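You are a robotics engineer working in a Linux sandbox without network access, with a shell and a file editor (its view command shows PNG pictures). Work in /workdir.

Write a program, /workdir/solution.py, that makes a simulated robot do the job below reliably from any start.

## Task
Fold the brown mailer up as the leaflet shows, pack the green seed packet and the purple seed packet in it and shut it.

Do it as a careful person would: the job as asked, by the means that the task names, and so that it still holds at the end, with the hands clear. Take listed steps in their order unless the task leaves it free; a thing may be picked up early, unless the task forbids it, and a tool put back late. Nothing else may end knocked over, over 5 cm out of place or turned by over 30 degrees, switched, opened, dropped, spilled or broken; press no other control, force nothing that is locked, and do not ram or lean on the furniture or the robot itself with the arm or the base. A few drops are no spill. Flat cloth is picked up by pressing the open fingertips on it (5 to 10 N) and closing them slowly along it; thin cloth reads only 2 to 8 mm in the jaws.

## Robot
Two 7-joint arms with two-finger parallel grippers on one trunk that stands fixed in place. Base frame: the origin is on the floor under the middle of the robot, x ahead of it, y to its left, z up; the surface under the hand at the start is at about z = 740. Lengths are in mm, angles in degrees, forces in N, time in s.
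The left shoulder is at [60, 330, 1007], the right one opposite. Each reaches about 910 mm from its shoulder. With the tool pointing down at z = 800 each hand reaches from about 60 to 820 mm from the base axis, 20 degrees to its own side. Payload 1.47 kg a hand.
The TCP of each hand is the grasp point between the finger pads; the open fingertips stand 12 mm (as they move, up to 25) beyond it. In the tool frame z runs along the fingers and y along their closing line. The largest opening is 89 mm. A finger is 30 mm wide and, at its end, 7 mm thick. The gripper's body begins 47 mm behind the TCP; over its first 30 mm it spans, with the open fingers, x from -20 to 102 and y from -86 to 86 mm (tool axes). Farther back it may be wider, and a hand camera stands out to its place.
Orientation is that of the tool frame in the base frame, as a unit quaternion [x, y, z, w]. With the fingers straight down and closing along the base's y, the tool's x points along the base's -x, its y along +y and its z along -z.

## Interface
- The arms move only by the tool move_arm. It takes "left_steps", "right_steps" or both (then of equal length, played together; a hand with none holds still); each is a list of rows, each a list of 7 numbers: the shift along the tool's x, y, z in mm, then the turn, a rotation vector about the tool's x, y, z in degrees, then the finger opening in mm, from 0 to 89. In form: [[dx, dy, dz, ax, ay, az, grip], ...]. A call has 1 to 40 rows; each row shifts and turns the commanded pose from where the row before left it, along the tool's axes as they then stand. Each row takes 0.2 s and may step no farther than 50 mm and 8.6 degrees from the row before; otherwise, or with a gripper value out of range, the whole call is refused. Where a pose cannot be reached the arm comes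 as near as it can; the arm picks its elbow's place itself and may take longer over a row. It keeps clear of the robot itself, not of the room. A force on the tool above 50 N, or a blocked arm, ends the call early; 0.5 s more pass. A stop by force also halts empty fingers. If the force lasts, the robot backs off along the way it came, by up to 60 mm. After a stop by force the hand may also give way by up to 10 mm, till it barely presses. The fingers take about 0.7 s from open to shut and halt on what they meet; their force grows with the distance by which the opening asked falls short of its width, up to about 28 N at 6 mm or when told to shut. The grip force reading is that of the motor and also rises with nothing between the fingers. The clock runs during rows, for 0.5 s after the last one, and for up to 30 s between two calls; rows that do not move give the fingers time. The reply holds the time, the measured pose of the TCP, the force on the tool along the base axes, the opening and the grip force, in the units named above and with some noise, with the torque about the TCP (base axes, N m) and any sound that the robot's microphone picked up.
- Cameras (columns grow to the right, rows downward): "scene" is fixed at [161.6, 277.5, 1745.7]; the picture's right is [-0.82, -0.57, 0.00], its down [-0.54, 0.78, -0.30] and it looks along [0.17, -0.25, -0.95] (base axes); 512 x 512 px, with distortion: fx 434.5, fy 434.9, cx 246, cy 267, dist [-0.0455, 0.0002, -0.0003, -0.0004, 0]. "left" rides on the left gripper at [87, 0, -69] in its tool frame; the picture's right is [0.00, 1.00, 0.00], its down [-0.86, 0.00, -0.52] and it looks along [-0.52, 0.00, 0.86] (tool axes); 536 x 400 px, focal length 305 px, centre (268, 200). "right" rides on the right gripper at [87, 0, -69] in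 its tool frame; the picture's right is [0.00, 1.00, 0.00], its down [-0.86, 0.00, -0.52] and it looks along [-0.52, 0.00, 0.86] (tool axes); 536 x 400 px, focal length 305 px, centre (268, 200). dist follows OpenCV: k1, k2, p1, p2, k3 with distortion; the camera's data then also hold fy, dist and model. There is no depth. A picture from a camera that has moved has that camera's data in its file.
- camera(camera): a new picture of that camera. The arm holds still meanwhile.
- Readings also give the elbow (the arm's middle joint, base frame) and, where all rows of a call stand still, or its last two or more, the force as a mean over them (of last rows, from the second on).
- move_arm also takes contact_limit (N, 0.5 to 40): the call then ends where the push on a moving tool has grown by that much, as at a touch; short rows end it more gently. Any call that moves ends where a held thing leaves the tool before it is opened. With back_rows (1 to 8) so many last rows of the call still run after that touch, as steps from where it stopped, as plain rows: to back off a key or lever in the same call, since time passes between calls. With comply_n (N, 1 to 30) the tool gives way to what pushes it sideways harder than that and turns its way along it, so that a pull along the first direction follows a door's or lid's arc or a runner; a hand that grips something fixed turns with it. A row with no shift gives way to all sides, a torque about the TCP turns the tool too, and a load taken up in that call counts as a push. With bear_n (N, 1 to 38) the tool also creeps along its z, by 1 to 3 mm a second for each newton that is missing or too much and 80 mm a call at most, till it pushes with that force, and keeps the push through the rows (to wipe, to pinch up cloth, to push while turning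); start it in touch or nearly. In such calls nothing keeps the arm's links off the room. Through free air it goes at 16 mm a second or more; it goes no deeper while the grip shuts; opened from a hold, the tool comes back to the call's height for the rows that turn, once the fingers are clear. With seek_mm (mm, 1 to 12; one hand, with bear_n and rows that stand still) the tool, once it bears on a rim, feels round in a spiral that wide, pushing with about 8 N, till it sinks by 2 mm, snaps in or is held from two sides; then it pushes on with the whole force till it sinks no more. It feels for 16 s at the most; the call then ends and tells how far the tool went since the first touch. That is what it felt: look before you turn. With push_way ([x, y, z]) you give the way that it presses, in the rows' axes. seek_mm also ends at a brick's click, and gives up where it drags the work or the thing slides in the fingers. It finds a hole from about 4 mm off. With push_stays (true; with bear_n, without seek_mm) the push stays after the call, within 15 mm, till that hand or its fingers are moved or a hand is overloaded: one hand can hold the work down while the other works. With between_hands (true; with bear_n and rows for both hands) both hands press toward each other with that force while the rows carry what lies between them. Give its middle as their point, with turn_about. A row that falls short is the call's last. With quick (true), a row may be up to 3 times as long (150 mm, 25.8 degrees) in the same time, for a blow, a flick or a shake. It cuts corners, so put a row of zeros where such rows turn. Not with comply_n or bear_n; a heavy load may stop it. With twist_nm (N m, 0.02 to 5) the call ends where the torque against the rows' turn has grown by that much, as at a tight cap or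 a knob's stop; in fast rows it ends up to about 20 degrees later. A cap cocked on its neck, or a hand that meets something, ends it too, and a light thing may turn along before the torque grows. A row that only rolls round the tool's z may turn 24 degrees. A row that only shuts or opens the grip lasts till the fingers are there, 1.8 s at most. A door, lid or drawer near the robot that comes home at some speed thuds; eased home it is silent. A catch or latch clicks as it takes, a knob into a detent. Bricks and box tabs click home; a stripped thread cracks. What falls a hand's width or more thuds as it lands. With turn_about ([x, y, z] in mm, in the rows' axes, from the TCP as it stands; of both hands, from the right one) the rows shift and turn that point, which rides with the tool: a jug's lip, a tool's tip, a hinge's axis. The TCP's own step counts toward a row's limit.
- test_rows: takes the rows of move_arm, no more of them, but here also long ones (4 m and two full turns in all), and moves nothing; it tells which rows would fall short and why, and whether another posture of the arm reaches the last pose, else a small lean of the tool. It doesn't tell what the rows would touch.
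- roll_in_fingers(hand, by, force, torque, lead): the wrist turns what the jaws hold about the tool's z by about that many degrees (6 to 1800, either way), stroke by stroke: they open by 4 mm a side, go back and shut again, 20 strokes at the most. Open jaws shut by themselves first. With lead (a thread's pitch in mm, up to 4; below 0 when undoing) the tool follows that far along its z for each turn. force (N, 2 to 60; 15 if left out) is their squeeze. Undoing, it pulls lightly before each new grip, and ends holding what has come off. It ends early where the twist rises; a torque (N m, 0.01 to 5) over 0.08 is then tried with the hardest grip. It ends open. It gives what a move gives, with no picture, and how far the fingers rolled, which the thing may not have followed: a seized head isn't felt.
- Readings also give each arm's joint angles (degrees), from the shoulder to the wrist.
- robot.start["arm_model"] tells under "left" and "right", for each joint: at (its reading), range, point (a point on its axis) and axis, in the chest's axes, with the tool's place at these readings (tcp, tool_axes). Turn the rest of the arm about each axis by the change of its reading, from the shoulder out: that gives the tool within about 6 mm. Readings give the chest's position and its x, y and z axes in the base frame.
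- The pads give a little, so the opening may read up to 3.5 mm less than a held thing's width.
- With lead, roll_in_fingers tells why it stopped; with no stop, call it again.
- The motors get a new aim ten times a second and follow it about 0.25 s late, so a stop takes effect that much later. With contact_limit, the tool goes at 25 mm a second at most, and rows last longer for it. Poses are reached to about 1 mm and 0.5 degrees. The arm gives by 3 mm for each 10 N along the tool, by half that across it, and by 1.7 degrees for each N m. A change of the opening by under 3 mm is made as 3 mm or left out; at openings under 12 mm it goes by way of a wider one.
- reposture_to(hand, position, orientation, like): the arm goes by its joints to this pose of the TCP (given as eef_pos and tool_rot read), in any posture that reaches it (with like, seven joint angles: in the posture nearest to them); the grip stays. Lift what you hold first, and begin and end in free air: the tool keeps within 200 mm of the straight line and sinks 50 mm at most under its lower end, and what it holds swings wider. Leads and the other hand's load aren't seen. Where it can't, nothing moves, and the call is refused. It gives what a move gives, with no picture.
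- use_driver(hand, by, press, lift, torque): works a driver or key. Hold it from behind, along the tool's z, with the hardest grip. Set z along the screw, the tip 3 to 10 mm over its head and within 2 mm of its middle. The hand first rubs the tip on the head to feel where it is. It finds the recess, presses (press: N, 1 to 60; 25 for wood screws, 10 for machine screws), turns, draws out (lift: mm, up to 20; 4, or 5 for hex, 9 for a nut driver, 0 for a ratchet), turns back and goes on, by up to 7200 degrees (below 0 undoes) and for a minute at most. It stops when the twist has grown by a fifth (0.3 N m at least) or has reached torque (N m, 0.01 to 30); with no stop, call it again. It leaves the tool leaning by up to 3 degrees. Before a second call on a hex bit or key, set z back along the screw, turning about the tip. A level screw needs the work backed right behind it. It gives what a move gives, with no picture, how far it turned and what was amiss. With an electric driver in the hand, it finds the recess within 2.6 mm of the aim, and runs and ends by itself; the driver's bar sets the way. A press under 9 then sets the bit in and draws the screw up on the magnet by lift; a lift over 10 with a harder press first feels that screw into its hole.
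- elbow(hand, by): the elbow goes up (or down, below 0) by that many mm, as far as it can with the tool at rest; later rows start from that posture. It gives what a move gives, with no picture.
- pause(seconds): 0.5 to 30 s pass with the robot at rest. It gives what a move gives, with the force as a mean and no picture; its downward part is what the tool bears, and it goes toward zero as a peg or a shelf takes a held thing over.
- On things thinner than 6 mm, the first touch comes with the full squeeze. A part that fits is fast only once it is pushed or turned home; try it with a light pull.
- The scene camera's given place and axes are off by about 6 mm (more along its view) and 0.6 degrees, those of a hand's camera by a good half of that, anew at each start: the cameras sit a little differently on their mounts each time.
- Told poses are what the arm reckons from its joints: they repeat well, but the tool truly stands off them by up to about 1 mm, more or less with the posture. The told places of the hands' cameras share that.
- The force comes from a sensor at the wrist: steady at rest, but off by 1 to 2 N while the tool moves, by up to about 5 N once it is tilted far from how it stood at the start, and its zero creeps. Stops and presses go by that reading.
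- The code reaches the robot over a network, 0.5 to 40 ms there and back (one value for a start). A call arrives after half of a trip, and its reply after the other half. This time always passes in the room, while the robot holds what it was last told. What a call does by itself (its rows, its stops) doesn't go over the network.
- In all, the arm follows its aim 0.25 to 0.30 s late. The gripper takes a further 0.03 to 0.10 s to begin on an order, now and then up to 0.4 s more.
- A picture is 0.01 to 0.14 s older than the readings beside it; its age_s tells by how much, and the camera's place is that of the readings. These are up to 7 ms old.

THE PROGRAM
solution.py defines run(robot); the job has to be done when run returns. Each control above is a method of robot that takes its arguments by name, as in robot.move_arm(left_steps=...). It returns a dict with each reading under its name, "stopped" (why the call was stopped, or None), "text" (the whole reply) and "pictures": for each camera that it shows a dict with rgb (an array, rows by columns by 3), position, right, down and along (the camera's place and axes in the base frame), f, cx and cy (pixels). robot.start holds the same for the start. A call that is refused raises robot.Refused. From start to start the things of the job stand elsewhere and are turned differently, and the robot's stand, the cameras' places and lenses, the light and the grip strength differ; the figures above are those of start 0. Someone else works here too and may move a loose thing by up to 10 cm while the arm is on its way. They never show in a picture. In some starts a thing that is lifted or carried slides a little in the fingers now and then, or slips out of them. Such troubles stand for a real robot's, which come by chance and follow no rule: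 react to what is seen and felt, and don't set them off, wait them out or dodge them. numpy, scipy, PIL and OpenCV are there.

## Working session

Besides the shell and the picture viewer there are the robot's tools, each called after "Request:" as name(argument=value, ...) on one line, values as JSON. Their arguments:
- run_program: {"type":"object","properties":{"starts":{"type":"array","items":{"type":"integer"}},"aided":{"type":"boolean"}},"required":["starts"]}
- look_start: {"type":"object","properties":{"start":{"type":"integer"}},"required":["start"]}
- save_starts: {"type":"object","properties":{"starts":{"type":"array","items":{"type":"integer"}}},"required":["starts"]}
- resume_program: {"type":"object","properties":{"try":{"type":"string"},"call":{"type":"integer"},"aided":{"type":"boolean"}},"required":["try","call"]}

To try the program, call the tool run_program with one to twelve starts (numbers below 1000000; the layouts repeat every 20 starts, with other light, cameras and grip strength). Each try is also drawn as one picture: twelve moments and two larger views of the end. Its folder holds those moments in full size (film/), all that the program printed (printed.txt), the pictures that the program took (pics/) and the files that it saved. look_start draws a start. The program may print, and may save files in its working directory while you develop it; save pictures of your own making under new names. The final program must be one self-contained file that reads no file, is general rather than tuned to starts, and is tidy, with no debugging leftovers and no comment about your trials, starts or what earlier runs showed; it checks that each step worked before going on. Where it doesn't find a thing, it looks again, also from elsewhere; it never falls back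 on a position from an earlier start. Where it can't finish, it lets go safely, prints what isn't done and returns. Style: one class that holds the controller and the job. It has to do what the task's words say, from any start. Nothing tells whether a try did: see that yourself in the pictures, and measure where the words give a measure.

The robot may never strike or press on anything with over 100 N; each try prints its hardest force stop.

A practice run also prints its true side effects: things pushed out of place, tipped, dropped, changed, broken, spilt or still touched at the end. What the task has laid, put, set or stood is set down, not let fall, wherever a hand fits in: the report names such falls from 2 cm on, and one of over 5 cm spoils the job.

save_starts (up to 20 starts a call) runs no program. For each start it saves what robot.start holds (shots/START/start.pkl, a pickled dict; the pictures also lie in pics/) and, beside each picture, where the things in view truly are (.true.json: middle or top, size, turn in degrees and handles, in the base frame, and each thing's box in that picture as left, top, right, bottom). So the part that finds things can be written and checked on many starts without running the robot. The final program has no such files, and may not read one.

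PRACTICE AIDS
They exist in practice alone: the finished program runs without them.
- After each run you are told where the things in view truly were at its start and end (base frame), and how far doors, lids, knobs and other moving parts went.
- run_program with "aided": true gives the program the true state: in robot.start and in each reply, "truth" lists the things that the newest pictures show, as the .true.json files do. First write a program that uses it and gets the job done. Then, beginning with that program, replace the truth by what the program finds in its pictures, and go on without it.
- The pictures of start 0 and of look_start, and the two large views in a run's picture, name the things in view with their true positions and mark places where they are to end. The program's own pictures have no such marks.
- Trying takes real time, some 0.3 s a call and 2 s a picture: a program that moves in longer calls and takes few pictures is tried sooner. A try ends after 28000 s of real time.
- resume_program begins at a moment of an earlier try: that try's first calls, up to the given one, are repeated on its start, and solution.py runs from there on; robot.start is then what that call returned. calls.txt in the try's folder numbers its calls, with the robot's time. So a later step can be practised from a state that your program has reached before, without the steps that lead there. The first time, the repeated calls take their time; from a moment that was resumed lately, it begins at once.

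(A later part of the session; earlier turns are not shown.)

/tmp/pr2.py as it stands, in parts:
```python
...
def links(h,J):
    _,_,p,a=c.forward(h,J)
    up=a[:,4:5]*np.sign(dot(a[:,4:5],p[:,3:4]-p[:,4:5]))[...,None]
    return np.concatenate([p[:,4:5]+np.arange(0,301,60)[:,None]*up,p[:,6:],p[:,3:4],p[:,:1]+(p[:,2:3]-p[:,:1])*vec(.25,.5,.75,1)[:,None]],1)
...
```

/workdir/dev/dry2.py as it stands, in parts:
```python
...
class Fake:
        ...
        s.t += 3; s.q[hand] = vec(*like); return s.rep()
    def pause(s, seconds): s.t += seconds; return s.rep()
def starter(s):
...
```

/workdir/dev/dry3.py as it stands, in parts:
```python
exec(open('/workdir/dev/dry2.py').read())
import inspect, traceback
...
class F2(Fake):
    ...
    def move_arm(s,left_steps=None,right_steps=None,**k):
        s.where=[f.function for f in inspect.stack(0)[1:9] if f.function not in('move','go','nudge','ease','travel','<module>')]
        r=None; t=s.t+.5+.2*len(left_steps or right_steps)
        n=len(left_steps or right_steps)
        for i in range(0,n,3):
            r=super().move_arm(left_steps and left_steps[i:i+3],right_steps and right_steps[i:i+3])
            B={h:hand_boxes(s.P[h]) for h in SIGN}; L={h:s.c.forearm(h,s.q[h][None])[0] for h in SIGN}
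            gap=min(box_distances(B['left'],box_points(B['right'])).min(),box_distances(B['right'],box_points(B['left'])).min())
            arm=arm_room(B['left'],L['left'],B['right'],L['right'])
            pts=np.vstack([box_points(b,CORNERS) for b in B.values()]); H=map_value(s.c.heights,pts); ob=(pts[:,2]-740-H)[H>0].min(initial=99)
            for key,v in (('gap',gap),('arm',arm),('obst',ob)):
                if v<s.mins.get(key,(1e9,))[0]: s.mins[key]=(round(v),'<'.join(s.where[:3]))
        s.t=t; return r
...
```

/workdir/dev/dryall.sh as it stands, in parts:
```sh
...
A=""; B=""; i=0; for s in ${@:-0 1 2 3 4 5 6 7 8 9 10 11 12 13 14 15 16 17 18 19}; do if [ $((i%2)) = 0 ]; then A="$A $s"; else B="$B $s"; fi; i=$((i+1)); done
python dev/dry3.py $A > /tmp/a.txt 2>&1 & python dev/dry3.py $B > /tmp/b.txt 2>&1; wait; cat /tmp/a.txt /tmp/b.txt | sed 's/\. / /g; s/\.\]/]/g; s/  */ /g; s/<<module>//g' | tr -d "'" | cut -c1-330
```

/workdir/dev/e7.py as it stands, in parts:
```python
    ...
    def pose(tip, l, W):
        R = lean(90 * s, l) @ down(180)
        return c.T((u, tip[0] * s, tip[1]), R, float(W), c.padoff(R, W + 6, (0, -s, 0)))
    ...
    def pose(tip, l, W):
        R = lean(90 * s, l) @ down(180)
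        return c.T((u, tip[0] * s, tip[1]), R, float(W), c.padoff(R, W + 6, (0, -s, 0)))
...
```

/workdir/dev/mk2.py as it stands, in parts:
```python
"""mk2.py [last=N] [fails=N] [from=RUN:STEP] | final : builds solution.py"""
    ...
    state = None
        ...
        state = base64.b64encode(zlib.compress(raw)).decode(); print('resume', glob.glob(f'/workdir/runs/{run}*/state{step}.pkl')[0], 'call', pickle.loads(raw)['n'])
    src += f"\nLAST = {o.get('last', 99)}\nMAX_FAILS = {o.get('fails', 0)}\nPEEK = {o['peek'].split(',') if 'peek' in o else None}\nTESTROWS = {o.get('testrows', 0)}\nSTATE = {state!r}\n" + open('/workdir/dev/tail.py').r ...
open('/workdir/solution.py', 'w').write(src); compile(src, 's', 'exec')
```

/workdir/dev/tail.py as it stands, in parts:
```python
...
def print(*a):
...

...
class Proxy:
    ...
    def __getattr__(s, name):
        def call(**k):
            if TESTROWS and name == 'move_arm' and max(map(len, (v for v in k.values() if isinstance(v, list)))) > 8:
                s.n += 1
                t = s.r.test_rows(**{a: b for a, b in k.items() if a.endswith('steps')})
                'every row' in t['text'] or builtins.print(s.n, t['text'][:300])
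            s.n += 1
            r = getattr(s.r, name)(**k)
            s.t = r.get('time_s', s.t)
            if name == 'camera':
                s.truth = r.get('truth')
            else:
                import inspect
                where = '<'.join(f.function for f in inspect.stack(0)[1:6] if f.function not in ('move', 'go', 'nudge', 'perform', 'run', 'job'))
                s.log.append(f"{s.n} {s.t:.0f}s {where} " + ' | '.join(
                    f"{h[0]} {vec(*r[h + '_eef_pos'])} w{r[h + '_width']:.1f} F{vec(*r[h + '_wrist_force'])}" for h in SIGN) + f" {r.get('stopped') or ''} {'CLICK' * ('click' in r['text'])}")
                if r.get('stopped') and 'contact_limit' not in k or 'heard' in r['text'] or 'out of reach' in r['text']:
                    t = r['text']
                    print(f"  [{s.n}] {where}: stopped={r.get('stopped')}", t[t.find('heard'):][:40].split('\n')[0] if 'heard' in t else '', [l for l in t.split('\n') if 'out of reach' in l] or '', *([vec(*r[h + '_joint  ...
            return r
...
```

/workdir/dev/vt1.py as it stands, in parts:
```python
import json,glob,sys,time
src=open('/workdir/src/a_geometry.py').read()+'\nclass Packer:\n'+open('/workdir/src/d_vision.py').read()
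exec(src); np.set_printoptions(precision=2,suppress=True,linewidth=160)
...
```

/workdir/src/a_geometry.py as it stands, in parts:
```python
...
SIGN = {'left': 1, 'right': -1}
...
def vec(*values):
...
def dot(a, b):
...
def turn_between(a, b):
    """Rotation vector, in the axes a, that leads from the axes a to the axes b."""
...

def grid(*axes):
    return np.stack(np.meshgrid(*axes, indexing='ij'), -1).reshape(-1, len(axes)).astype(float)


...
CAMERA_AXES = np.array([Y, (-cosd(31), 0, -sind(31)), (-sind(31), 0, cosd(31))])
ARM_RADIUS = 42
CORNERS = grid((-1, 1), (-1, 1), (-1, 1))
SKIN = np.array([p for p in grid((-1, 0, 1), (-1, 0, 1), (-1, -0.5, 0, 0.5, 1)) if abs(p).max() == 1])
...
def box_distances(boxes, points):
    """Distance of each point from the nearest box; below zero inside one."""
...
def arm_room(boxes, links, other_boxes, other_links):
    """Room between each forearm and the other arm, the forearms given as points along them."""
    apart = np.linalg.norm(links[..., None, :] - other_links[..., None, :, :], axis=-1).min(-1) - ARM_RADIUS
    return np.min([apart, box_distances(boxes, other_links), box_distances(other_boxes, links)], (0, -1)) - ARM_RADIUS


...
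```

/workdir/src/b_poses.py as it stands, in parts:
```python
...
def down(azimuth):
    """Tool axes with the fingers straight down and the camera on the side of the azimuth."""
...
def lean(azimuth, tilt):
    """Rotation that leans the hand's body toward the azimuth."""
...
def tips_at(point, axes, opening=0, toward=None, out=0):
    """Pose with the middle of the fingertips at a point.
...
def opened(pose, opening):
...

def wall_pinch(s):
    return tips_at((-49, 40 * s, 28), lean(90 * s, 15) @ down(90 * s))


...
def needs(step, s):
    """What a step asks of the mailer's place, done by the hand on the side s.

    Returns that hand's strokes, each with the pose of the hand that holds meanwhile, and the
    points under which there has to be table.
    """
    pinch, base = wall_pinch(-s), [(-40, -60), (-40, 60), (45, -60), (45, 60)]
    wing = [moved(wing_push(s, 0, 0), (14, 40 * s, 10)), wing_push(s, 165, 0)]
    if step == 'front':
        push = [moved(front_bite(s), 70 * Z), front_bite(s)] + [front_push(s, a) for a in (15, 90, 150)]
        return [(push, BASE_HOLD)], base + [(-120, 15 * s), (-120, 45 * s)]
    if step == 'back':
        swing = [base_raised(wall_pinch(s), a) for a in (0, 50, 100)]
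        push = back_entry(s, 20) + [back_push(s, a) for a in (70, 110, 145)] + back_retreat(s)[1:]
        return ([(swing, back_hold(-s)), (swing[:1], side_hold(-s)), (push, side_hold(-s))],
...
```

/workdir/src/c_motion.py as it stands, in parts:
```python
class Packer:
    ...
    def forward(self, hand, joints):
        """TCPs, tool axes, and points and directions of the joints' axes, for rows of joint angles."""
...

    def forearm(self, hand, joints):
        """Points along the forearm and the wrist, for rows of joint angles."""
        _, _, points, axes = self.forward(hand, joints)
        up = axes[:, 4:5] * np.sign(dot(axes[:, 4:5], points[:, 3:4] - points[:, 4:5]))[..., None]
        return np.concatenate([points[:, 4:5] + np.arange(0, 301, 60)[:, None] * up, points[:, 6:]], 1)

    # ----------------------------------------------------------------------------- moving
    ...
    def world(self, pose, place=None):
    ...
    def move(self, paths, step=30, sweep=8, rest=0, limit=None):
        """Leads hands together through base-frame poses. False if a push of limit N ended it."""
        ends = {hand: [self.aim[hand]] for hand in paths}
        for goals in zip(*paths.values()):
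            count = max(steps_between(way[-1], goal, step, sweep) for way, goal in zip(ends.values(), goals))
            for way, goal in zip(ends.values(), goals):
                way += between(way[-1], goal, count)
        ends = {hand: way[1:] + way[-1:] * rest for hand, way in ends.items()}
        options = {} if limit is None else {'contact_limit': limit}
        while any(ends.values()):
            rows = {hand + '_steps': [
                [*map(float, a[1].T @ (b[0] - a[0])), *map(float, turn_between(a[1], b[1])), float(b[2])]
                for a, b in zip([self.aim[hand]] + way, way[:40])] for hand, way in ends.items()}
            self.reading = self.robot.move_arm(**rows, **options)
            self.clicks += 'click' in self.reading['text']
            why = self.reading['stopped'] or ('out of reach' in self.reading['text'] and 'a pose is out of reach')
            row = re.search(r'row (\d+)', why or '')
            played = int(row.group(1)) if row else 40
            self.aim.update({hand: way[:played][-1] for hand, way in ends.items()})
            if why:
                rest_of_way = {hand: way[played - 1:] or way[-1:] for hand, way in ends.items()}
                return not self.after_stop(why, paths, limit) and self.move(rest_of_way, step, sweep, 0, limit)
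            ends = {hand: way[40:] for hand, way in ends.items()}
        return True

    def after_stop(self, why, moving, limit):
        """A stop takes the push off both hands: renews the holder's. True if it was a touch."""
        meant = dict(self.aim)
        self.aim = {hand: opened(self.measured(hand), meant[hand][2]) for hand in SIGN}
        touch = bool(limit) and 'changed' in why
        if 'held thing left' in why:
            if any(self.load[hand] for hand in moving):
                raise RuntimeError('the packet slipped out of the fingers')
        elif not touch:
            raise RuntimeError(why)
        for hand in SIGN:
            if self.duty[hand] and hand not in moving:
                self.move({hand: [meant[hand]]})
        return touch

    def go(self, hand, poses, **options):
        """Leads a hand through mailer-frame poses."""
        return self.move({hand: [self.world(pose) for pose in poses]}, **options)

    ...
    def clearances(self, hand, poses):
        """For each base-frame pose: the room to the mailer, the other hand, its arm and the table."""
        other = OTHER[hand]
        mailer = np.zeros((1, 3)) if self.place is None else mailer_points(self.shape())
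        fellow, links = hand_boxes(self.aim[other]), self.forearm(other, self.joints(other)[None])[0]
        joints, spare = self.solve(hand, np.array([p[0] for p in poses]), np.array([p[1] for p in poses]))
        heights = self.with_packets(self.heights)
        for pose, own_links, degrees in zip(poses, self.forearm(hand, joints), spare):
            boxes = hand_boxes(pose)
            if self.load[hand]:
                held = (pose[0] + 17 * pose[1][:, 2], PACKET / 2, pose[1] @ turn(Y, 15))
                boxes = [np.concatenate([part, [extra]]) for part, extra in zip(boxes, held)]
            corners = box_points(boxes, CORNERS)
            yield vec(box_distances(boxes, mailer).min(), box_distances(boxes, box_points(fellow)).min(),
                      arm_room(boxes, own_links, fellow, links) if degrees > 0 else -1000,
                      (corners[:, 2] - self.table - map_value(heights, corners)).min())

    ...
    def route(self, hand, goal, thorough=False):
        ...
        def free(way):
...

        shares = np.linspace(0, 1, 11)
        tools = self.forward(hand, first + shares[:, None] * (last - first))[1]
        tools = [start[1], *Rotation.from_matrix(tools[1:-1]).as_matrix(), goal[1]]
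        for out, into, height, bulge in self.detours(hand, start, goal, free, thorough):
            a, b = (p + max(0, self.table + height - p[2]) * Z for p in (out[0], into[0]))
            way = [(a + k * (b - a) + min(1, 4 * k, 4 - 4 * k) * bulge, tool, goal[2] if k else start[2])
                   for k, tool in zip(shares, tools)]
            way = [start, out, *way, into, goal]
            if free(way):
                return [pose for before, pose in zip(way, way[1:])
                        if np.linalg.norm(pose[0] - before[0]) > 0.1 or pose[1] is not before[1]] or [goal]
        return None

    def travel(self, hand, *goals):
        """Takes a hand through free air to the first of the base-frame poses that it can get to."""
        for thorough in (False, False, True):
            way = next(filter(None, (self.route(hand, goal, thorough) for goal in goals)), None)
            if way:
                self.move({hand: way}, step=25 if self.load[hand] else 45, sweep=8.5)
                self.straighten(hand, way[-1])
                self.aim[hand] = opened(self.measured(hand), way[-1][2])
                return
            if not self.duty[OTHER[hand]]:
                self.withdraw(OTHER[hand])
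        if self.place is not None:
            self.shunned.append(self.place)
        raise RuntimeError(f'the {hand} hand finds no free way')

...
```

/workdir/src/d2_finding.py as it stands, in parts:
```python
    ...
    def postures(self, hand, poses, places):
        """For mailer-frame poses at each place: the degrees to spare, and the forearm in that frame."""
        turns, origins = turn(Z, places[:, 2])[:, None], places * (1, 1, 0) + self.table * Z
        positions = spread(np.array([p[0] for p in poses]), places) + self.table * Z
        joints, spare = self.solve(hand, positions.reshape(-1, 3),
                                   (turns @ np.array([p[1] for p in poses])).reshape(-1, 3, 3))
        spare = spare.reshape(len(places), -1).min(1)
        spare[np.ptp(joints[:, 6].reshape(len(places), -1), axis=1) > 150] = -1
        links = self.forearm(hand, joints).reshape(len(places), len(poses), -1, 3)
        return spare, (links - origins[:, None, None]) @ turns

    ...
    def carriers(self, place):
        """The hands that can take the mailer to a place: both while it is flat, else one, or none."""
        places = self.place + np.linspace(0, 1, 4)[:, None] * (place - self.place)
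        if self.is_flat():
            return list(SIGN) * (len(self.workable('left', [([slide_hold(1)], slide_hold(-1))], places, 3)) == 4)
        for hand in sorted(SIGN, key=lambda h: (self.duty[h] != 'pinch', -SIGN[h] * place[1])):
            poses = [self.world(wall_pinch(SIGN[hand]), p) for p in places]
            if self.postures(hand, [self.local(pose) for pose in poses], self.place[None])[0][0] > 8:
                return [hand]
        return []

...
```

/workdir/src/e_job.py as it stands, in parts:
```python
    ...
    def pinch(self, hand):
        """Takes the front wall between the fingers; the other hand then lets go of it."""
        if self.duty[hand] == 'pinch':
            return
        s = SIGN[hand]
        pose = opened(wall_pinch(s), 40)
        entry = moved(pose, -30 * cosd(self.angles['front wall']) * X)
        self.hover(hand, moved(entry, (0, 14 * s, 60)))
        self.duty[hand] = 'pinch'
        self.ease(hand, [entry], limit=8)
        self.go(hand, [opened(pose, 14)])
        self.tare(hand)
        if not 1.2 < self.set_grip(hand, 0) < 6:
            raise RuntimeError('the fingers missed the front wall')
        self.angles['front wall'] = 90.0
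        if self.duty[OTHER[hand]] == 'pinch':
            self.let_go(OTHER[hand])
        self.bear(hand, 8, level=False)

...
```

```bash
cd /workdir; cp -r src /tmp/src_055; python - <<'E'
def sub(p, *pairs):
    s=open(p).read()
    for a,b in pairs:
        assert a in s, (p,a)
        s=s.replace(a,b)
    open(p,'w').write(s)
sub('src/a_geometry.py',
("ARM_RADIUS = 42\n", "LINK_RADII = vec(58, 45, 45, 48, 50, 50, 42, 60, 65, 68, 68)  # of the balls that stand for an arm\n"),
('''    """Room between each forearm and the other arm, the forearms given as points along them."""
    apart = np.linalg.norm(links[..., None, :] - other_links[..., None, :, :], axis=-1).min(-1) - ARM_RADIUS
    return np.min([apart, box_distances(boxes, other_links), box_distances(other_boxes, links)], (0, -1)) - ARM_RADIUS
''','''    """Room between each arm's links and the other arm with its hand."""
    gaps = (np.linalg.norm(links[..., None, :] - other_links[..., None, :, :], axis=-1) - LINK_RADII).min(-1)
    return (np.min([gaps, box_distances(boxes, other_links), box_distances(other_boxes, links)], 0) - LINK_RADII).min(-1)
'''))
sub('src/c_motion.py',
('''    def forearm(self, hand, joints):
        """Points along the forearm and the wrist, for rows of joint angles."""
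        _, _, points, axes = self.forward(hand, joints)
        up = axes[:, 4:5] * np.sign(dot(axes[:, 4:5], points[:, 3:4] - points[:, 4:5]))[..., None]
        return np.concatenate([points[:, 4:5] + np.arange(0, 301, 60)[:, None] * up, points[:, 6:]], 1)
''','''    def links(self, hand, joints):
        """Points along the forearm, at the flange and the elbow, and along the upper arm, for rows of joint angles."""
        _, _, points, axes = self.forward(hand, joints)
        shoulder, _, upper, elbow, wrist, _, flange = np.split(points, 7, axis=1)
        up = axes[:, 4:5] * np.sign(dot(axes[:, 4:5], elbow - wrist))[..., None]
        return np.concatenate([wrist + np.arange(0, 301, 60)[:, None] * up, flange, elbow,
                               shoulder + vec(0.3, 0.65, 1)[:, None] * (upper - shoulder)], 1)
'''),
("self.forearm(","self.links("),
('''            rows = {hand + '_steps': [
                [*map(float, a[1].T @ (b[0] - a[0])), *map(float, turn_between(a[1], b[1])), float(b[2])]
                for a, b in zip([self.aim[hand]] + way, way[:40])] for hand, way in ends.items()}
''','''            rows = {hand + '_steps': rows_through([self.aim[hand]] + way[:40]) for hand, way in ends.items()}
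'''),
('''        elif not touch:
            raise RuntimeError(why)
''','''        elif not touch:
            if 'reach' in why or 'blocked' in why:
                self.shun_place()
            raise RuntimeError(why)
'''),
('''    def go(self, hand, poses, **options):
''','''    def shun_place(self):
        """The next try of this step is to have the mailer stand elsewhere."""
        if self.place is not None:
            self.shunned.append(self.place)

    def go(self, hand, poses, **options):
'''),
('''        if self.place is not None:
            self.shunned.append(self.place)
        raise RuntimeError(f'the {hand} hand finds''','''        self.shun_place()
        raise RuntimeError(f'the {hand} hand finds'''),
('''            way = [start, out, *way, into, goal]
            if free(way):
                return [pose for before, pose in zip(way, way[1:])
                        if np.linalg.norm(pose[0] - before[0]) > 0.1 or pose[1] is not before[1]] or [goal]
        return None
''','''            way = [start, out, *way, into, goal]
            if free(way):
                way = [pose for before, pose in zip(way, way[1:])
                       if np.linalg.norm(pose[0] - before[0]) > 0.1 or pose[1] is not before[1]] or [goal]
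                if 'fall short' not in self.robot.test_rows(**{hand + '_steps': rows_through([start] + way)})['text']:
                    return way
        return None
'''))
sub('src/a_geometry.py',
('''def grid(*axes):''','''def rows_through(poses):
    """The rows of move_arm that lead from the first pose through the others."""
    return [[*map(float, a[1].T @ (b[0] - a[0])), *map(float, turn_between(a[1], b[1])), float(b[2])]
            for a, b in zip(poses, poses[1:])]


def grid(*axes):'''))
sub('src/d2_finding.py',("self.forearm(","self.links("),("and the forearm in that frame","and the arm's links in that frame"),
("self.world(wall_pinch(SIGN[hand]), p)","self.world(wall_pinch(SIGN[hand], bool(self.packed)), p)"))
sub('src/b_poses.py',
('''def wall_pinch(s):
    return tips_at((-49, 40 * s, 28), lean(90 * s, 15) @ down(90 * s))
''','''def wall_pinch(s, full=False):
    """In a full box the fingers stay above the packets."""
    return tips_at((-49, 40 * s, 47 if full else 28), lean(90 * s, 8 if full else 15) @ down(90 * s))
'''),
("pinch, base = wall_pinch(-s), ","pinch, base = wall_pinch(-s, step == 'wing'), "))
sub('src/e_job.py',("opened(wall_pinch(s), 40)","opened(wall_pinch(s, bool(self.packed)), 40)"))
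sub('dev/dry3.py',("s.c.forearm(","s.c.links("))
sub('dev/dry2.py',("    def pause(s, seconds)","    def test_rows(s, **k): return {'text': ''}\n    def pause(s, seconds)"))
sub('dev/tail.py',("""            if name == 'camera':
""","""            if name == 'test_rows':
                if 'every row' not in r['text']:
                    print(f"  [{s.n}] test_rows {r['text'][:130]}")
            elif name == 'camera':
"""))
E
time bash dev/dryall.sh
```

```text
--- 0 [304 152 -1] IK right 1 3 [ 37.8 58.2 0 22.7 15.9 111.8 142.1] [move, travel, travel, look]
 [325 145 0]lr front:r [385 190 -10]r back:r ears:l [400 190 0]r ears:r [490 175 30]l side:l [430 205 -10]r side:r pack:r pack:r [430 100 10]l lid:r wing:l lid:r {gap: (-6, set_grip<let_go<pinch)} t=760 cpu=36
--- 2 [457 101 26] [460 130 10]lr front:r back:l ears:r ears:l [460 115 20]r side:l [430 130 0]r side:r pack:r pack:r [430 100 10]l lid:r wing:l lid:r {gap: (-6, set_grip<let_go<pinch)} t=736 cpu=25
--- 4 [373 126 12] front:r back:l [400 145 10]l ears:r [400 145 0]l ears:l side:r [400 40 10]l side:l [400 70 -10]r pack:r pack:r [430 70 10]l lid:r wing:l lid:r {gap: (-6, set_grip<let_go<pinch)} t=729 cpu=26
--- 6 [354 115 -20] front:r [355 115 0]l back:l [370 115 0]l ears:r [400 115 0]l ears:l side:r [400 -5 10]l side:l [400 -5 -20]l pack:r pack:r [445 -35 -10]r lid:l wing:r lid:l {gap: (-6, set_grip<let_go<pinch), arm: (3, fold_front), obst: (-14, turn_ears_in<fold_ears)} t=729 cpu=28
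--- 8 [431 212 7] front:r [415 205 10]l back:l ears:r ears:l [490 250 40]r side:l [430 220 -10]r side:r pack:r pack:r [430 100 10]l lid:r wing:l lid:r {gap: (-6, set_grip<let_go<pinch)} t=711 cpu=31
--- 10 [436 16 -13] front:r [400 25 0]l back:l ears:r [415 25 0]l ears:l [415 40 0]r side:r [415 -35 10]l side:l [415 -5 -20]l pack:r pack:r [445 -35 -10]r lid:l wing:r lid:l {gap: (-6, set_grip<let_go<pinch)} t=744 cpu=25
--- 12 [486 199 -30] [460 220 10]lr front:r [460 205 0]l back:l ears:r ears:l [535 190 30]r side:l [430 220 -10]r side:r pack:r pack:r [430 100 10]l lid:r wing:l lid:r {gap: (-6, set_grip<let_go<pinch)} t=743 cpu=29
--- 14 [407 93 -28] [400 100 -10]lr front:r [400 100 0]l back:l ears:r ears:l [430 100 20]r side:l [430 100 0]r side:r [430 100 -10]l pack:r pack:r [430 100 10]l lid:r wing:l lid:r {gap: (-6, set_grip<let_go<pinch), obst: (-35, pick<pack)} t=746 cpu=24
--- 16 [494 169 -3] [475 175 10]lr front:r [460 175 0]l back:l ears:r ears:l [475 175 30]r side:l [415 160 0]r side:r pack:r pack:r [430 100 10]l lid:r wing:l lid:r {gap: (-6, set_grip<let_go<pinch)} t=744 cpu=24
--- 18 [428 153 -24] [430 160 0]lr front:r back:l ears:r ears:l [430 115 20]r side:l [430 115 0]r side:r [430 130 0]l pack:r pack:r [430 100 10]l lid:r wing:l lid:r {gap: (-6, set_grip<let_go<pinch)} t=747 cpu=23
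--- 1 [348 59 -11] front:r [355 55 0]l back:l [355 70 0]l ears:r [385 55 -10]l ears:l [400 70 -10]r side:r [505 -50 20]l side:l [505 -5 -20]r pack:r pack:r [475 -35 -10]r lid:l wing:r lid:l {gap: (-6, set_grip<let_go<pinch)} t=748 cpu=31
--- 3 [352 25 36] [355 25 20]lr front:l [355 25 10]r back:r [415 25 0]r ears:l ears:r [415 40 0]l side:r [415 -50 10]l side:l [415 -5 -20]l pack:r pack:r [445 -35 -10]r lid:l wing:r lid:l {gap: (-6, set_grip<let_go<pinch), obst: (-35, pick<pack)} t=755 cpu=29
--- 5 [425 211 32] [430 235 20]lr front:r [400 235 0]l back:l ears:r ears:l [490 250 40]r side:l [415 235 -10]r side:r pack:r pack:r [400 115 20]l lid:r wing:l lid:r {gap: (-6, set_grip<let_go<pinch)} t=741 cpu=35
--- 7 [341 143 2] IK right 1 3 [ 37.8 58.2 0 22.7 15.9 111.8 142.1] [move, travel, travel, look]
 front:r [385 190 -10]r back:r ears:l [400 220 0]r ears:r [490 250 40]l side:l [430 220 -10]r side:r pack:r pack:r [430 100 10]l lid:r wing:l lid:r {gap: (-6, set_grip<let_go<pinch)} t=737 cpu=33
--- 9 [308 130 12] [325 130 10]lr front:r [340 130 0]r back:l [370 85 -10]l ears:r [400 100 0]l ears:l [400 115 0]r side:r [385 40 10]l side:l [385 70 -10]r pack:r pack:r [430 70 10]l lid:r wing:l lid:r {gap: (-6, set_grip<let_go<pinch), obst: (-84, pick<pack)} t=797 cpu=27
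--- 11 [420 81 -29] [415 70 -10]lr front:r [400 70 0]l back:l ears:r [415 70 0]l ears:l [385 55 10]r side:l [385 70 0]r side:r [385 70 -10]l pack:r pack:r [430 70 10]l lid:r wing:l lid:r {gap: (-6, set_grip<let_go<pinch)} t=758 cpu=25
--- 13 [366 72 10] [370 70 0]lr front:r back:l [385 70 0]l ears:r [415 55 0]l ears:l side:r [415 -50 10]l side:l [415 -5 -20]l pack:r pack:r [445 -35 -10]r lid:l wing:r lid:l {gap: (-6, set_grip<let_go<pinch), obst: (-13, set_grip<pick<pack)} t=762 cpu=25
--- 15 [470 44 61] [415 40 10]lr front:l back:l [430 70 0]l ears:r [445 55 0]l ears:l side:r [475 -20 20]l side:l [475 10 -20]r pack:r pack:r [475 -35 -10]r lid:l wing:r lid:l {gap: (-6, set_grip<let_go<pinch)} t=753 cpu=24
--- 17 [439 147 60] [460 175 10]lr front:r PARK[397 -29 76]->[ 373.5 -220.6 -105 ] [445 160 10]l back:l ears:r [445 145 10]l ears:l [475 160 30]r side:l [430 145 0]r side:r pack:r pack:r [430 100 10]l lid:r wing:l lid:r {gap: (-6, set_grip<let_go<pinch), obst: (-28, set_grip<set_down<park)} t=778 cpu=26
--- 19 [499 180 42] [475 205 20]lr front:r [460 205 0]l back:l ears:r ears:l [445 190 -10]r side:r [475 175 30]l side:l [475 175 20]r pack:r pack:r [430 100 10]l lid:r wing:l lid:r {gap: (-6, set_grip<let_go<pinch)} t=767 cpu=25
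real	4m39.232s
user	8m21.367s
sys	0m36.120s
```

```bash
cd /workdir; sed -i 's/lean(90 \* s, 8 if full else 15)/lean(90 * s, 15)/' src/b_poses.py; grep -n "47 if full" src/b_poses.py; python dev/mk2.py fails=4
```

```text
63:    return tips_at((-49, 40 * s, 47 if full else 28), lean(90 * s, 15) @ down(90 * s))
```

Request:
run_program(starts=[112,120,106,115], aided=true)

```text
start 112: the program ran to its end; ended at 1118 s after 622 calls; force stops 0; side effects: seed box front is still touched; picture: runs/056_start112/film.png
truly, at the start (base frame, mm): brown mailer middle [486.0, 199.0, 741.0], turned -120.0 degrees; seed packet middle [462.0, -54.0, 749.0], turned 60.0 degrees; brown mailer inside top [489.0, 197.0, 743.0], turned -120.0 degrees; seed packet middle [583.0, -117.0, 749.0], turned 165.0 degrees; divider middle [495.0, 461.0, 789.0], turned 0.0 degrees; brown mailer left front ear middle [467.0, 322.0, 741.0], turned to -0.0 degrees (shut 90.0, open 0.0); short slat middle [495.0, 495.0, 770.0], turned 0.0 degrees; brown mailer left outer wall middle [541.0, 293.0, 741.0], turned to -0.0 degrees (shut 90.0, open 0.0); brown mailer left wall top middle [558.0, 322.0, 741.0], turned to -0.0 degrees (shut 90.0, open 0.0); brown mailer left inner wall middle [574.0, 351.0, 741.0], turned to -0.0 degrees (shut 90.0, open 0.0); brown mailer front wall middle [417.0, 239.0, 741.0], turned to 0.0 degrees (shut 90.0, open 0.0); short slat middle [495.0, 529.0, 770.0], turned 0.0 degrees; drive brush middle [536.0, -223.0, 769.0], turned -90.0 degrees; short slat holder middle [495.0, 529.0, 750.0], turned -90.0 degrees; short slat middle [495.0, 563.0, 770.0], turned 0.0 degrees; brown mailer left back ear middle [602.0, 243.0, 741.0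], turned to 0.0 degrees (shut 90.0, open 0.0)
truly, at the end (base frame, mm): brown mailer middle [497.0, 255.0, 742.0], turned -49.0 degrees; seed packet middle [462.0, -54.0, 749.0], turned 60.0 degrees; brown mailer inside top [500.0, 258.0, 743.0], turned -49.0 degrees; seed packet middle [583.0, -117.0, 749.0], turned 165.0 degrees; brown mailer right front ear middle [523.0, 182.0, 771.0], turned to 95.5 degrees (shut 90.0, open 0.0); brown mailer front wall middle [459.0, 223.0, 772.0], turned to 89.7 degrees (shut 90.0, open 0.0); brown mailer right back ear middle [567.0, 219.0, 772.0], turned to 92.5 degrees (shut 90.0, open 0.0); brown mailer right outer wall middle [568.0, 173.0, 742.0], turned to 0.7 degrees (shut 90.0, open 0.0); brown mailer tuck flap middle [540.0, 293.0, 924.0], turned to 0.0 degrees (shut 90.0, open 0.0); brown mailer back wall middle [535.0, 288.0, 772.0], turned to 86.5 degrees (shut 90.0, open 0.0); brown mailer right wall top middle [590.0, 147.0, 742.0], turned to -0.3 degrees (shut 90.0, open 0.0); brown mailer left front ear middle [426.0, 294.0, 771.0], turned to 89.0 degrees (shut 90.0, open 0.0); brown mailer right lid wing middle [596.0, 223.0, 850.0], turned to 0.2 degrees (shut 90.0, open 0.0); brown mailer lid middle [538.0, 291.0, 850.0], turned to 1.3 degrees (shut 90.0, open 0.0); brown mailer left inner wall middle [441.0, 319.0, 802.0], turned to 63.5 degrees (shut 90.0, open 0.0); brown mailer left back ear middle [469.0, 332.0, 772.0], turned to 87.8 degrees (shut 90.0, open 0.0)
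truly, parts that move: brown mailer left front ear turns from 90 (shut) to 0 (open) degrees: -0 at the start, -35.1 to 163.9 on the way, 89 at the end; brown mailer left outer wall turns from 90 (shut) to 0 (open) degrees: -0 at the start, -0 to 90.5 on the way, 52 at the end; brown mailer left wall top turns from 90 (shut) to 0 (open) degrees: -0 at the start, -0 to 99.4 on the way, 53.4 at the end; brown mailer left inner wall turns from 90 (shut) to 0 (open) degrees: -0 at the start, -0 to 116.5 on the way, 63.5 at the end; brown mailer front wall turns from 90 (shut) to 0 (open) degrees: 0 at the start, 0 to 148.6 on the way, 89.7 at the end; brown mailer left back ear turns from 90 (shut) to 0 (open) degrees: 0 at the start, -25 to 158.1 on the way, 87.8 at the end; brown mailer right inner wall turns from 90 (shut) to 0 (open) degrees: -0 at the start, -0 to 0.8 on the way, 0.2 at the end; brown mailer right wall top turns from 90 (shut) to 0 (open) degrees: -0 at the start, -0.7 to 0.5 on the way, -0.3 at the end
fold the first side: the left side springs open again
fold the first side: the left side springs open again
fold the first side: the left side springs open again
fold the first side: the left side springs open again
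fold the first side: the left side springs open again
too many failures

start 120: the program ran to its end; ended at 1052 s after 632 calls; force stops 0; side effects: none; picture: runs/056_start120/film.png
truly, at the start (base frame, mm): brown mailer middle [304.0, 152.0, 741.0], turned -91.0 degrees; seed packet middle [263.0, -120.0, 749.0], turned 107.0 degrees; brown mailer inside top [308.0, 152.0, 743.0], turned -91.0 degrees; seed packet middle [455.0, -80.0, 749.0], turned -162.0 degrees; drive brush middle [436.0, -173.0, 769.0], turned -90.0 degrees; short brush middle [420.0, -241.0, 769.0], turned -90.0 degrees; brown mailer right lid wing middle [460.0, 60.0, 741.0], turned to 0.0 degrees (shut 90.0, open 0.0); roller rest middle [420.0, -206.0, 747.0], turned -90.0 degrees; brown mailer right back ear middle [380.0, 55.0, 741.0], turned to 0.0 degrees (shut 90.0, open 0.0); brown mailer left back ear middle [384.0, 247.0, 741.0], turned to 0.0 degrees (shut 90.0, open 0.0); brown mailer right inner wall middle [301.0, -23.0, 741.0], turned to -0.0 degrees (shut 90.0, open 0.0); brown mailer right wall top middle [302.0, 10.0, 741.0], turned to -0.0 degrees (shut 90.0, open 0.0); brown mailer left lid wing middle [463.0, 239.0, 741.0], turned to 0.0 degrees (shut 90.0, open 0.0); brown mailer left outer wall middle [306.0, 261.0, 741.0], turned to -0.0 degrees (shut 90.0, open 0.0); brown mailer left wall top middle [307.0, 295.0, 741.0], turned to -0.0 degrees (shut 90.0, open 0.0); brown mailer back wall middle [384.0, 151.0, 741.0], turned to -0.0 degrees (shut 90.0, open 0.0)
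truly, at the end (base frame, mm): brown mailer middle [436.0, 101.0, 741.0], turned -81.0 degrees; seed packet middle [435.0, 105.0, 752.0], turned -81.0 degrees; brown mailer inside top [440.0, 101.0, 743.0], turned -81.0 degrees; seed packet middle [440.0, 104.0, 770.0], turned -80.0 degrees; splash guard middle [316.0, -490.0, 790.0], turned -90.0 degrees; bearing keeper middle [309.0, -356.0, 758.0], turned 0.0 degrees; bearing keeper middle [257.0, -356.0, 758.0], turned 0.0 degrees; brusher frame middle [457.0, -393.0, 791.0], turned -90.0 degrees; fittings board middle [285.0, -468.0, 752.0], turned -90.0 degrees; short brush middle [420.0, -241.0, 769.0], turned -90.0 degrees; brown mailer left wall top middle [424.0, 175.0, 802.0], turned to 93.4 degrees (shut 90.0, open 0.0); brown mailer left outer wall middle [423.0, 178.0, 772.0], turned to 89.6 degrees (shut 90.0, open 0.0); brown mailer left lid wing middle [427.0, 166.0, 779.0], turned to 93.2 degrees (shut 90.0, open 0.0); roller rest middle [420.0, -206.0, 747.0], turned -90.0 degrees; drive brush middle [436.0, -173.0, 769.0], turned -90.0 degrees; brown mailer lid middle [436.0, 101.0, 801.0], turned to 91.2 degrees (shut 90.0, open 0.0)
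truly, parts that move: brown mailer right lid wing turns from 90 (shut) to 0 (open) degrees: 0 at the start, 0 to 164 on the way, 94.8 at the end; brown mailer right back ear turns from 90 (shut) to 0 (open) degrees: 0 at the start, -27.1 to 153.9 on the way, 89.4 at the end; brown mailer left back ear turns from 90 (shut) to 0 (open) degrees: 0 at the start, -27.1 to 158.8 on the way, 89.4 at the end; brown mailer right inner wall turns from 90 (shut) to 0 (open) degrees: -0 at the start, -0.1 to 109.9 on the way, 87.4 at the end; brown mailer right wall top turns from 90 (shut) to 0 (open) degrees: -0 at the start, -0 to 98.5 on the way, 92 at the end; brown mailer left lid wing turns from 90 (shut) to 0 (open) degrees: 0 at the start, 0 to 160 on the way, 93.2 at the end; brown mailer left outer wall turns from 90 (shut) to 0 (open) degrees: -0 at the start, -0.9 to 90.5 on the way, 89.6 at the end; brown mailer left wall top turns from 90 (shut) to 0 (open) degrees: -0 at the start, -0.6 to 99.4 on the way, 93.4 at the end
pack the purple packet: the fingers missed the purple packet
ALL DONE t=1052 cpu=44

start 106: the program ran to its end; ended at 983 s after 588 calls; force stops 0; side effects: none; picture: runs/056_start106/film.png
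truly, at the start (base frame, mm): brown mailer middle [354.0, 115.0, 741.0], turned -110.0 degrees; seed packet middle [273.0, -160.0, 749.0], turned -71.0 degrees; brown mailer inside top [358.0, 114.0, 743.0], turned -110.0 degrees; seed packet middle [501.0, -171.0, 749.0], turned -14.0 degrees; divider middle [395.0, 361.0, 789.0], turned 0.0 degrees; brown mailer left back ear middle [461.0, 178.0, 741.0], turned to 0.0 degrees (shut 90.0, open 0.0); brown mailer left wall top middle [404.0, 249.0, 741.0], turned to -0.0 degrees (shut 90.0, open 0.0); brown mailer left outer wall middle [392.0, 217.0, 741.0], turned to -0.0 degrees (shut 90.0, open 0.0); brown mailer left inner wall middle [416.0, 280.0, 741.0], turned to -0.0 degrees (shut 90.0, open 0.0); brown mailer left lid wing middle [533.0, 144.0, 741.0], turned to 0.0 degrees (shut 90.0, open 0.0); brown mailer left front ear middle [315.0, 233.0, 741.0], turned to -0.0 degrees (shut 90.0, open 0.0); brown mailer back wall middle [429.0, 87.0, 741.0], turned to -0.0 degrees (shut 90.0, open 0.0); short slat middle [395.0, 395.0, 770.0], turned 0.0 degrees; brown mailer lid middle [502.0, 60.0, 741.0], turned to -0.0 degrees (shut 90.0, open 0.0); short slat middle [395.0, 429.0, 770.0], turned 0.0 degrees; brown mailer front wall middle [280.0, 143.0, 741.0], turned to 0.0 degrees (shut 90.0, open 0.0)
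truly, at the end (base frame, mm): brown mailer middle [450.0, -33.0, 741.0], turned -99.0 degrees; short brush middle [420.0, -391.0, 769.0], turned -90.0 degrees; bearing keeper middle [309.0, -506.0, 758.0], turned 0.0 degrees; bearing keeper middle [257.0, -506.0, 758.0], turned 0.0 degrees; drive brush middle [436.0, -323.0, 769.0], turned -90.0 degrees; roller rest middle [420.0, -356.0, 747.0], turned -90.0 degrees; brusher frame middle [457.0, -543.0, 791.0], turned -90.0 degrees; splash guard middle [316.0, -640.0, 790.0], turned -90.0 degrees; fittings board middle [285.0, -618.0, 752.0], turned -90.0 degrees; post holder middle [287.0, 657.0, 749.0], turned -90.0 degrees; brown mailer right wall top middle [438.0, -107.0, 802.0], turned to 92.7 degrees (shut 90.0, open 0.0); brown mailer right outer wall middle [438.0, -110.0, 772.0], turned to 89.6 degrees (shut 90.0, open 0.0); brown mailer right inner wall middle [439.0, -103.0, 773.0], turned to 86.6 degrees (shut 90.0, open 0.0)
truly, parts that move: brown mailer left back ear turns from 90 (shut) to 0 (open) degrees: 0 at the start, -24.5 to 157.3 on the way, 89.4 at the end; brown mailer left wall top turns from 90 (shut) to 0 (open) degrees: -0 at the start, -0.7 to 99.5 on the way, 92.6 at the end; brown mailer left outer wall turns from 90 (shut) to 0 (open) degrees: -0 at the start, -0.3 to 90.5 on the way, 89.6 at the end; brown mailer left inner wall turns from 90 (shut) to 0 (open) degrees: -0 at the start, -0 to 110.8 on the way, 86.8 at the end; brown mailer left lid wing turns from 90 (shut) to 0 (open) degrees: 0 at the start, 0 to 162.9 on the way, 94.5 at the end; brown mailer left front ear turns from 90 (shut) to 0 (open) degrees: -0 at the start, -27.9 to 161.4 on the way, 89.4 at the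 end; brown mailer back wall turns from 90 (shut) to 0 (open) degrees: -0 at the start, -0 to 146.7 on the way, 91 at the end; brown mailer lid turns from 90 (shut) to 0 (open) degrees: -0 at the start, -89 to 91.5 on the way, 91.5 at the end
ALL DONE t=983 cpu=38

start 115: the program ran to its end; ended at 992 s after 659 calls; force stops 0; side effects: none; picture: runs/056_start115/film.png
truly, at the start (base frame, mm): brown mailer middle [470.0, 44.0, 741.0], turned -29.0 degrees; seed packet middle [634.0, -220.0, 749.0], turned 38.0 degrees; brown mailer inside top [472.0, 48.0, 743.0], turned -29.0 degrees; seed packet middle [344.0, -164.0, 749.0], turned 121.0 degrees; brown mailer left outer wall middle [375.0, 97.0, 741.0], turned to -0.0 degrees (shut 90.0, open 0.0); brown mailer left wall top middle [345.0, 114.0, 741.0], turned to -0.0 degrees (shut 90.0, open 0.0); brown mailer left inner wall middle [316.0, 130.0, 741.0], turned to -0.0 degrees (shut 90.0, open 0.0); brown mailer left back ear middle [424.0, 159.0, 741.0], turned to 0.0 degrees (shut 90.0, open 0.0); brown mailer left front ear middle [348.0, 23.0, 741.0], turned to -0.0 degrees (shut 90.0, open 0.0); brown mailer back wall middle [509.0, 114.0, 741.0], turned to -0.0 degrees (shut 90.0, open 0.0); brown mailer front wall middle [431.0, -25.0, 741.0], turned to 0.0 degrees (shut 90.0, open 0.0); drive brush middle [486.0, -373.0, 769.0], turned -90.0 degrees; divider middle [445.0, 311.0, 789.0], turned 0.0 degrees; brown mailer left lid wing middle [469.0, 225.0, 741.0], turned to 0.0 degrees (shut 90.0, open 0.0); brown mailer right front ear middle [516.0, -71.0, 741.0], turned to -0.0 degrees (shut 90.0, open 0.0); brown mailer lid middle [547.0, 182.0, 741.0], turned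 to -0.0 degrees (shut 90.0, open 0.0)
truly, at the end (base frame, mm): brown mailer middle [386.0, 58.0, 741.0], turned -93.0 degrees; brown mailer inside top [390.0, 58.0, 743.0], turned -93.0 degrees; seed packet middle [345.0, -165.0, 749.0], turned 120.0 degrees; brown mailer tuck flap middle [445.0, 55.0, 924.0], turned to 0.0 degrees (shut 90.0, open 0.0); brown mailer left lid wing middle [446.0, 144.0, 849.0], turned to 0.4 degrees (shut 90.0, open 0.0); brown mailer lid middle [442.0, 55.0, 850.0], turned to 0.7 degrees (shut 90.0, open 0.0); brown mailer left wall top middle [390.0, 133.0, 804.0], turned to 70.2 degrees (shut 90.0, open 0.0); brown mailer right lid wing middle [437.0, -34.0, 850.0], turned to 1.1 degrees (shut 90.0, open 0.0); brown mailer left inner wall middle [390.0, 128.0, 775.0], turned to 105.3 degrees (shut 90.0, open 0.0); brown mailer left outer wall middle [390.0, 136.0, 772.0], turned to 89.6 degrees (shut 90.0, open 0.0); brown mailer front wall middle [337.0, 60.0, 772.0], turned to 90.1 degrees (shut 90.0, open 0.0); brown mailer right inner wall middle [382.0, -27.0, 802.0], turned to 60.4 degrees (shut 90.0, open 0.0); brown mailer back wall middle [437.0, 55.0, 772.0], turned to 86.3 degrees (shut 90.0, open 0.0); brown mailer right front ear middle [355.0, -16.0, 770.0], turned to 89.0 degrees (shut 90.0, open 0.0); brown mailer right back ear middle [412.0, -20.0, 772.0], turned to 86.8 degrees (shut 90.0, open 0.0); brown mailer right outer wall middle [381.0, -39.0, 766.0], turned to 52.0 degrees (shut 90.0, open 0.0)
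truly, parts that move: brown mailer left outer wall turns from 90 (shut) to 0 (open) degrees: -0 at the start, -0 to 90.6 on the way, 89.6 at the end; brown mailer left wall top turns from 90 (shut) to 0 (open) degrees: -0 at the start, -0 to 99.5 on the way, 70.2 at the end; brown mailer left inner wall turns from 90 (shut) to 0 (open) degrees: -0 at the start, -0.1 to 112.2 on the way, 105.3 at the end; brown mailer left back ear turns from 90 (shut) to 0 (open) degrees: 0 at the start, -27.8 to 160.2 on the way, 89.4 at the end; brown mailer left front ear turns from 90 (shut) to 0 (open) degrees: -0 at the start, -37.6 to 163.9 on the way, 89.4 at the end; brown mailer back wall turns from 90 (shut) to 0 (open) degrees: -0 at the start, -0 to 148.2 on the way, 86.3 at the end; brown mailer front wall turns from 90 (shut) to 0 (open) degrees: 0 at the start, 0 to 149.1 on the way, 90.1 at the end; brown mailer left lid wing turns from 90 (shut) to 0 (open) degrees: 0 at the start, 0 to 1.4 on the way, 0.4 at the end
fold the front wall up: the right hand finds no free way
  [591] travel<pack: stopped=stopped in row 18 (right hand): the held thing left the tool; the commanded pose is now the measured one heard: thud 
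pack the green packet: the packet slipped out of the fingers
  [602] l FAILS q=0.00 at [386.5  56.7  -2.6] err [ 0.5 -1.3  0.4] LR=90/70 LIW=90/105 RIW=90/60
  [608] l FAILS q=0.00 at [386.2  56.4  -2.5] err [ 0.2 -1.6  0.5] LR=90/70 LIW=90/105 RIW=90/60
  [614] l FAILS q=0.00 at [386.5  56.4  -2.6] err [ 0.5 -1.6  0.4] LR=90/70 LIW=90/105 RIW=90/60
pack the green packet: the mailer does not keep its place
  [623] l FAILS q=0.00 at [386.3  56.5  -2.5] err [ 0.3 -1.5  0.5] LR=90/70 LIW=90/105 RIW=90/60
  [629] l FAILS q=0.00 at [386.3  56.6  -2.6] err [ 0.3 -1.4  0.4] LR=90/70 LIW=90/105 RIW=90/60
  [635] l FAILS q=0.00 at [386.4  56.4  -2.6] err [ 0.4 -1.6  0.4] LR=90/70 LIW=90/105 RIW=90/60
pack the green packet: the mailer does not keep its place
  [644] l FAILS q=0.00 at [386.2  56.4  -2.5] err [ 0.2 -1.6  0.5] LR=90/70 LIW=90/105 RIW=90/60
  [650] l FAILS q=0.00 at [386.4  56.1  -2.6] err [ 0.4 -1.9  0.4] LR=90/70 LIW=90/105 RIW=90/60
  [656] l FAILS q=0.00 at [386.4  56.2  -2.5] err [ 0.4 -1.8  0.5] LR=90/70 LIW=90/105 RIW=90/60
pack the green packet: the mailer does not keep its place
too many failures
```

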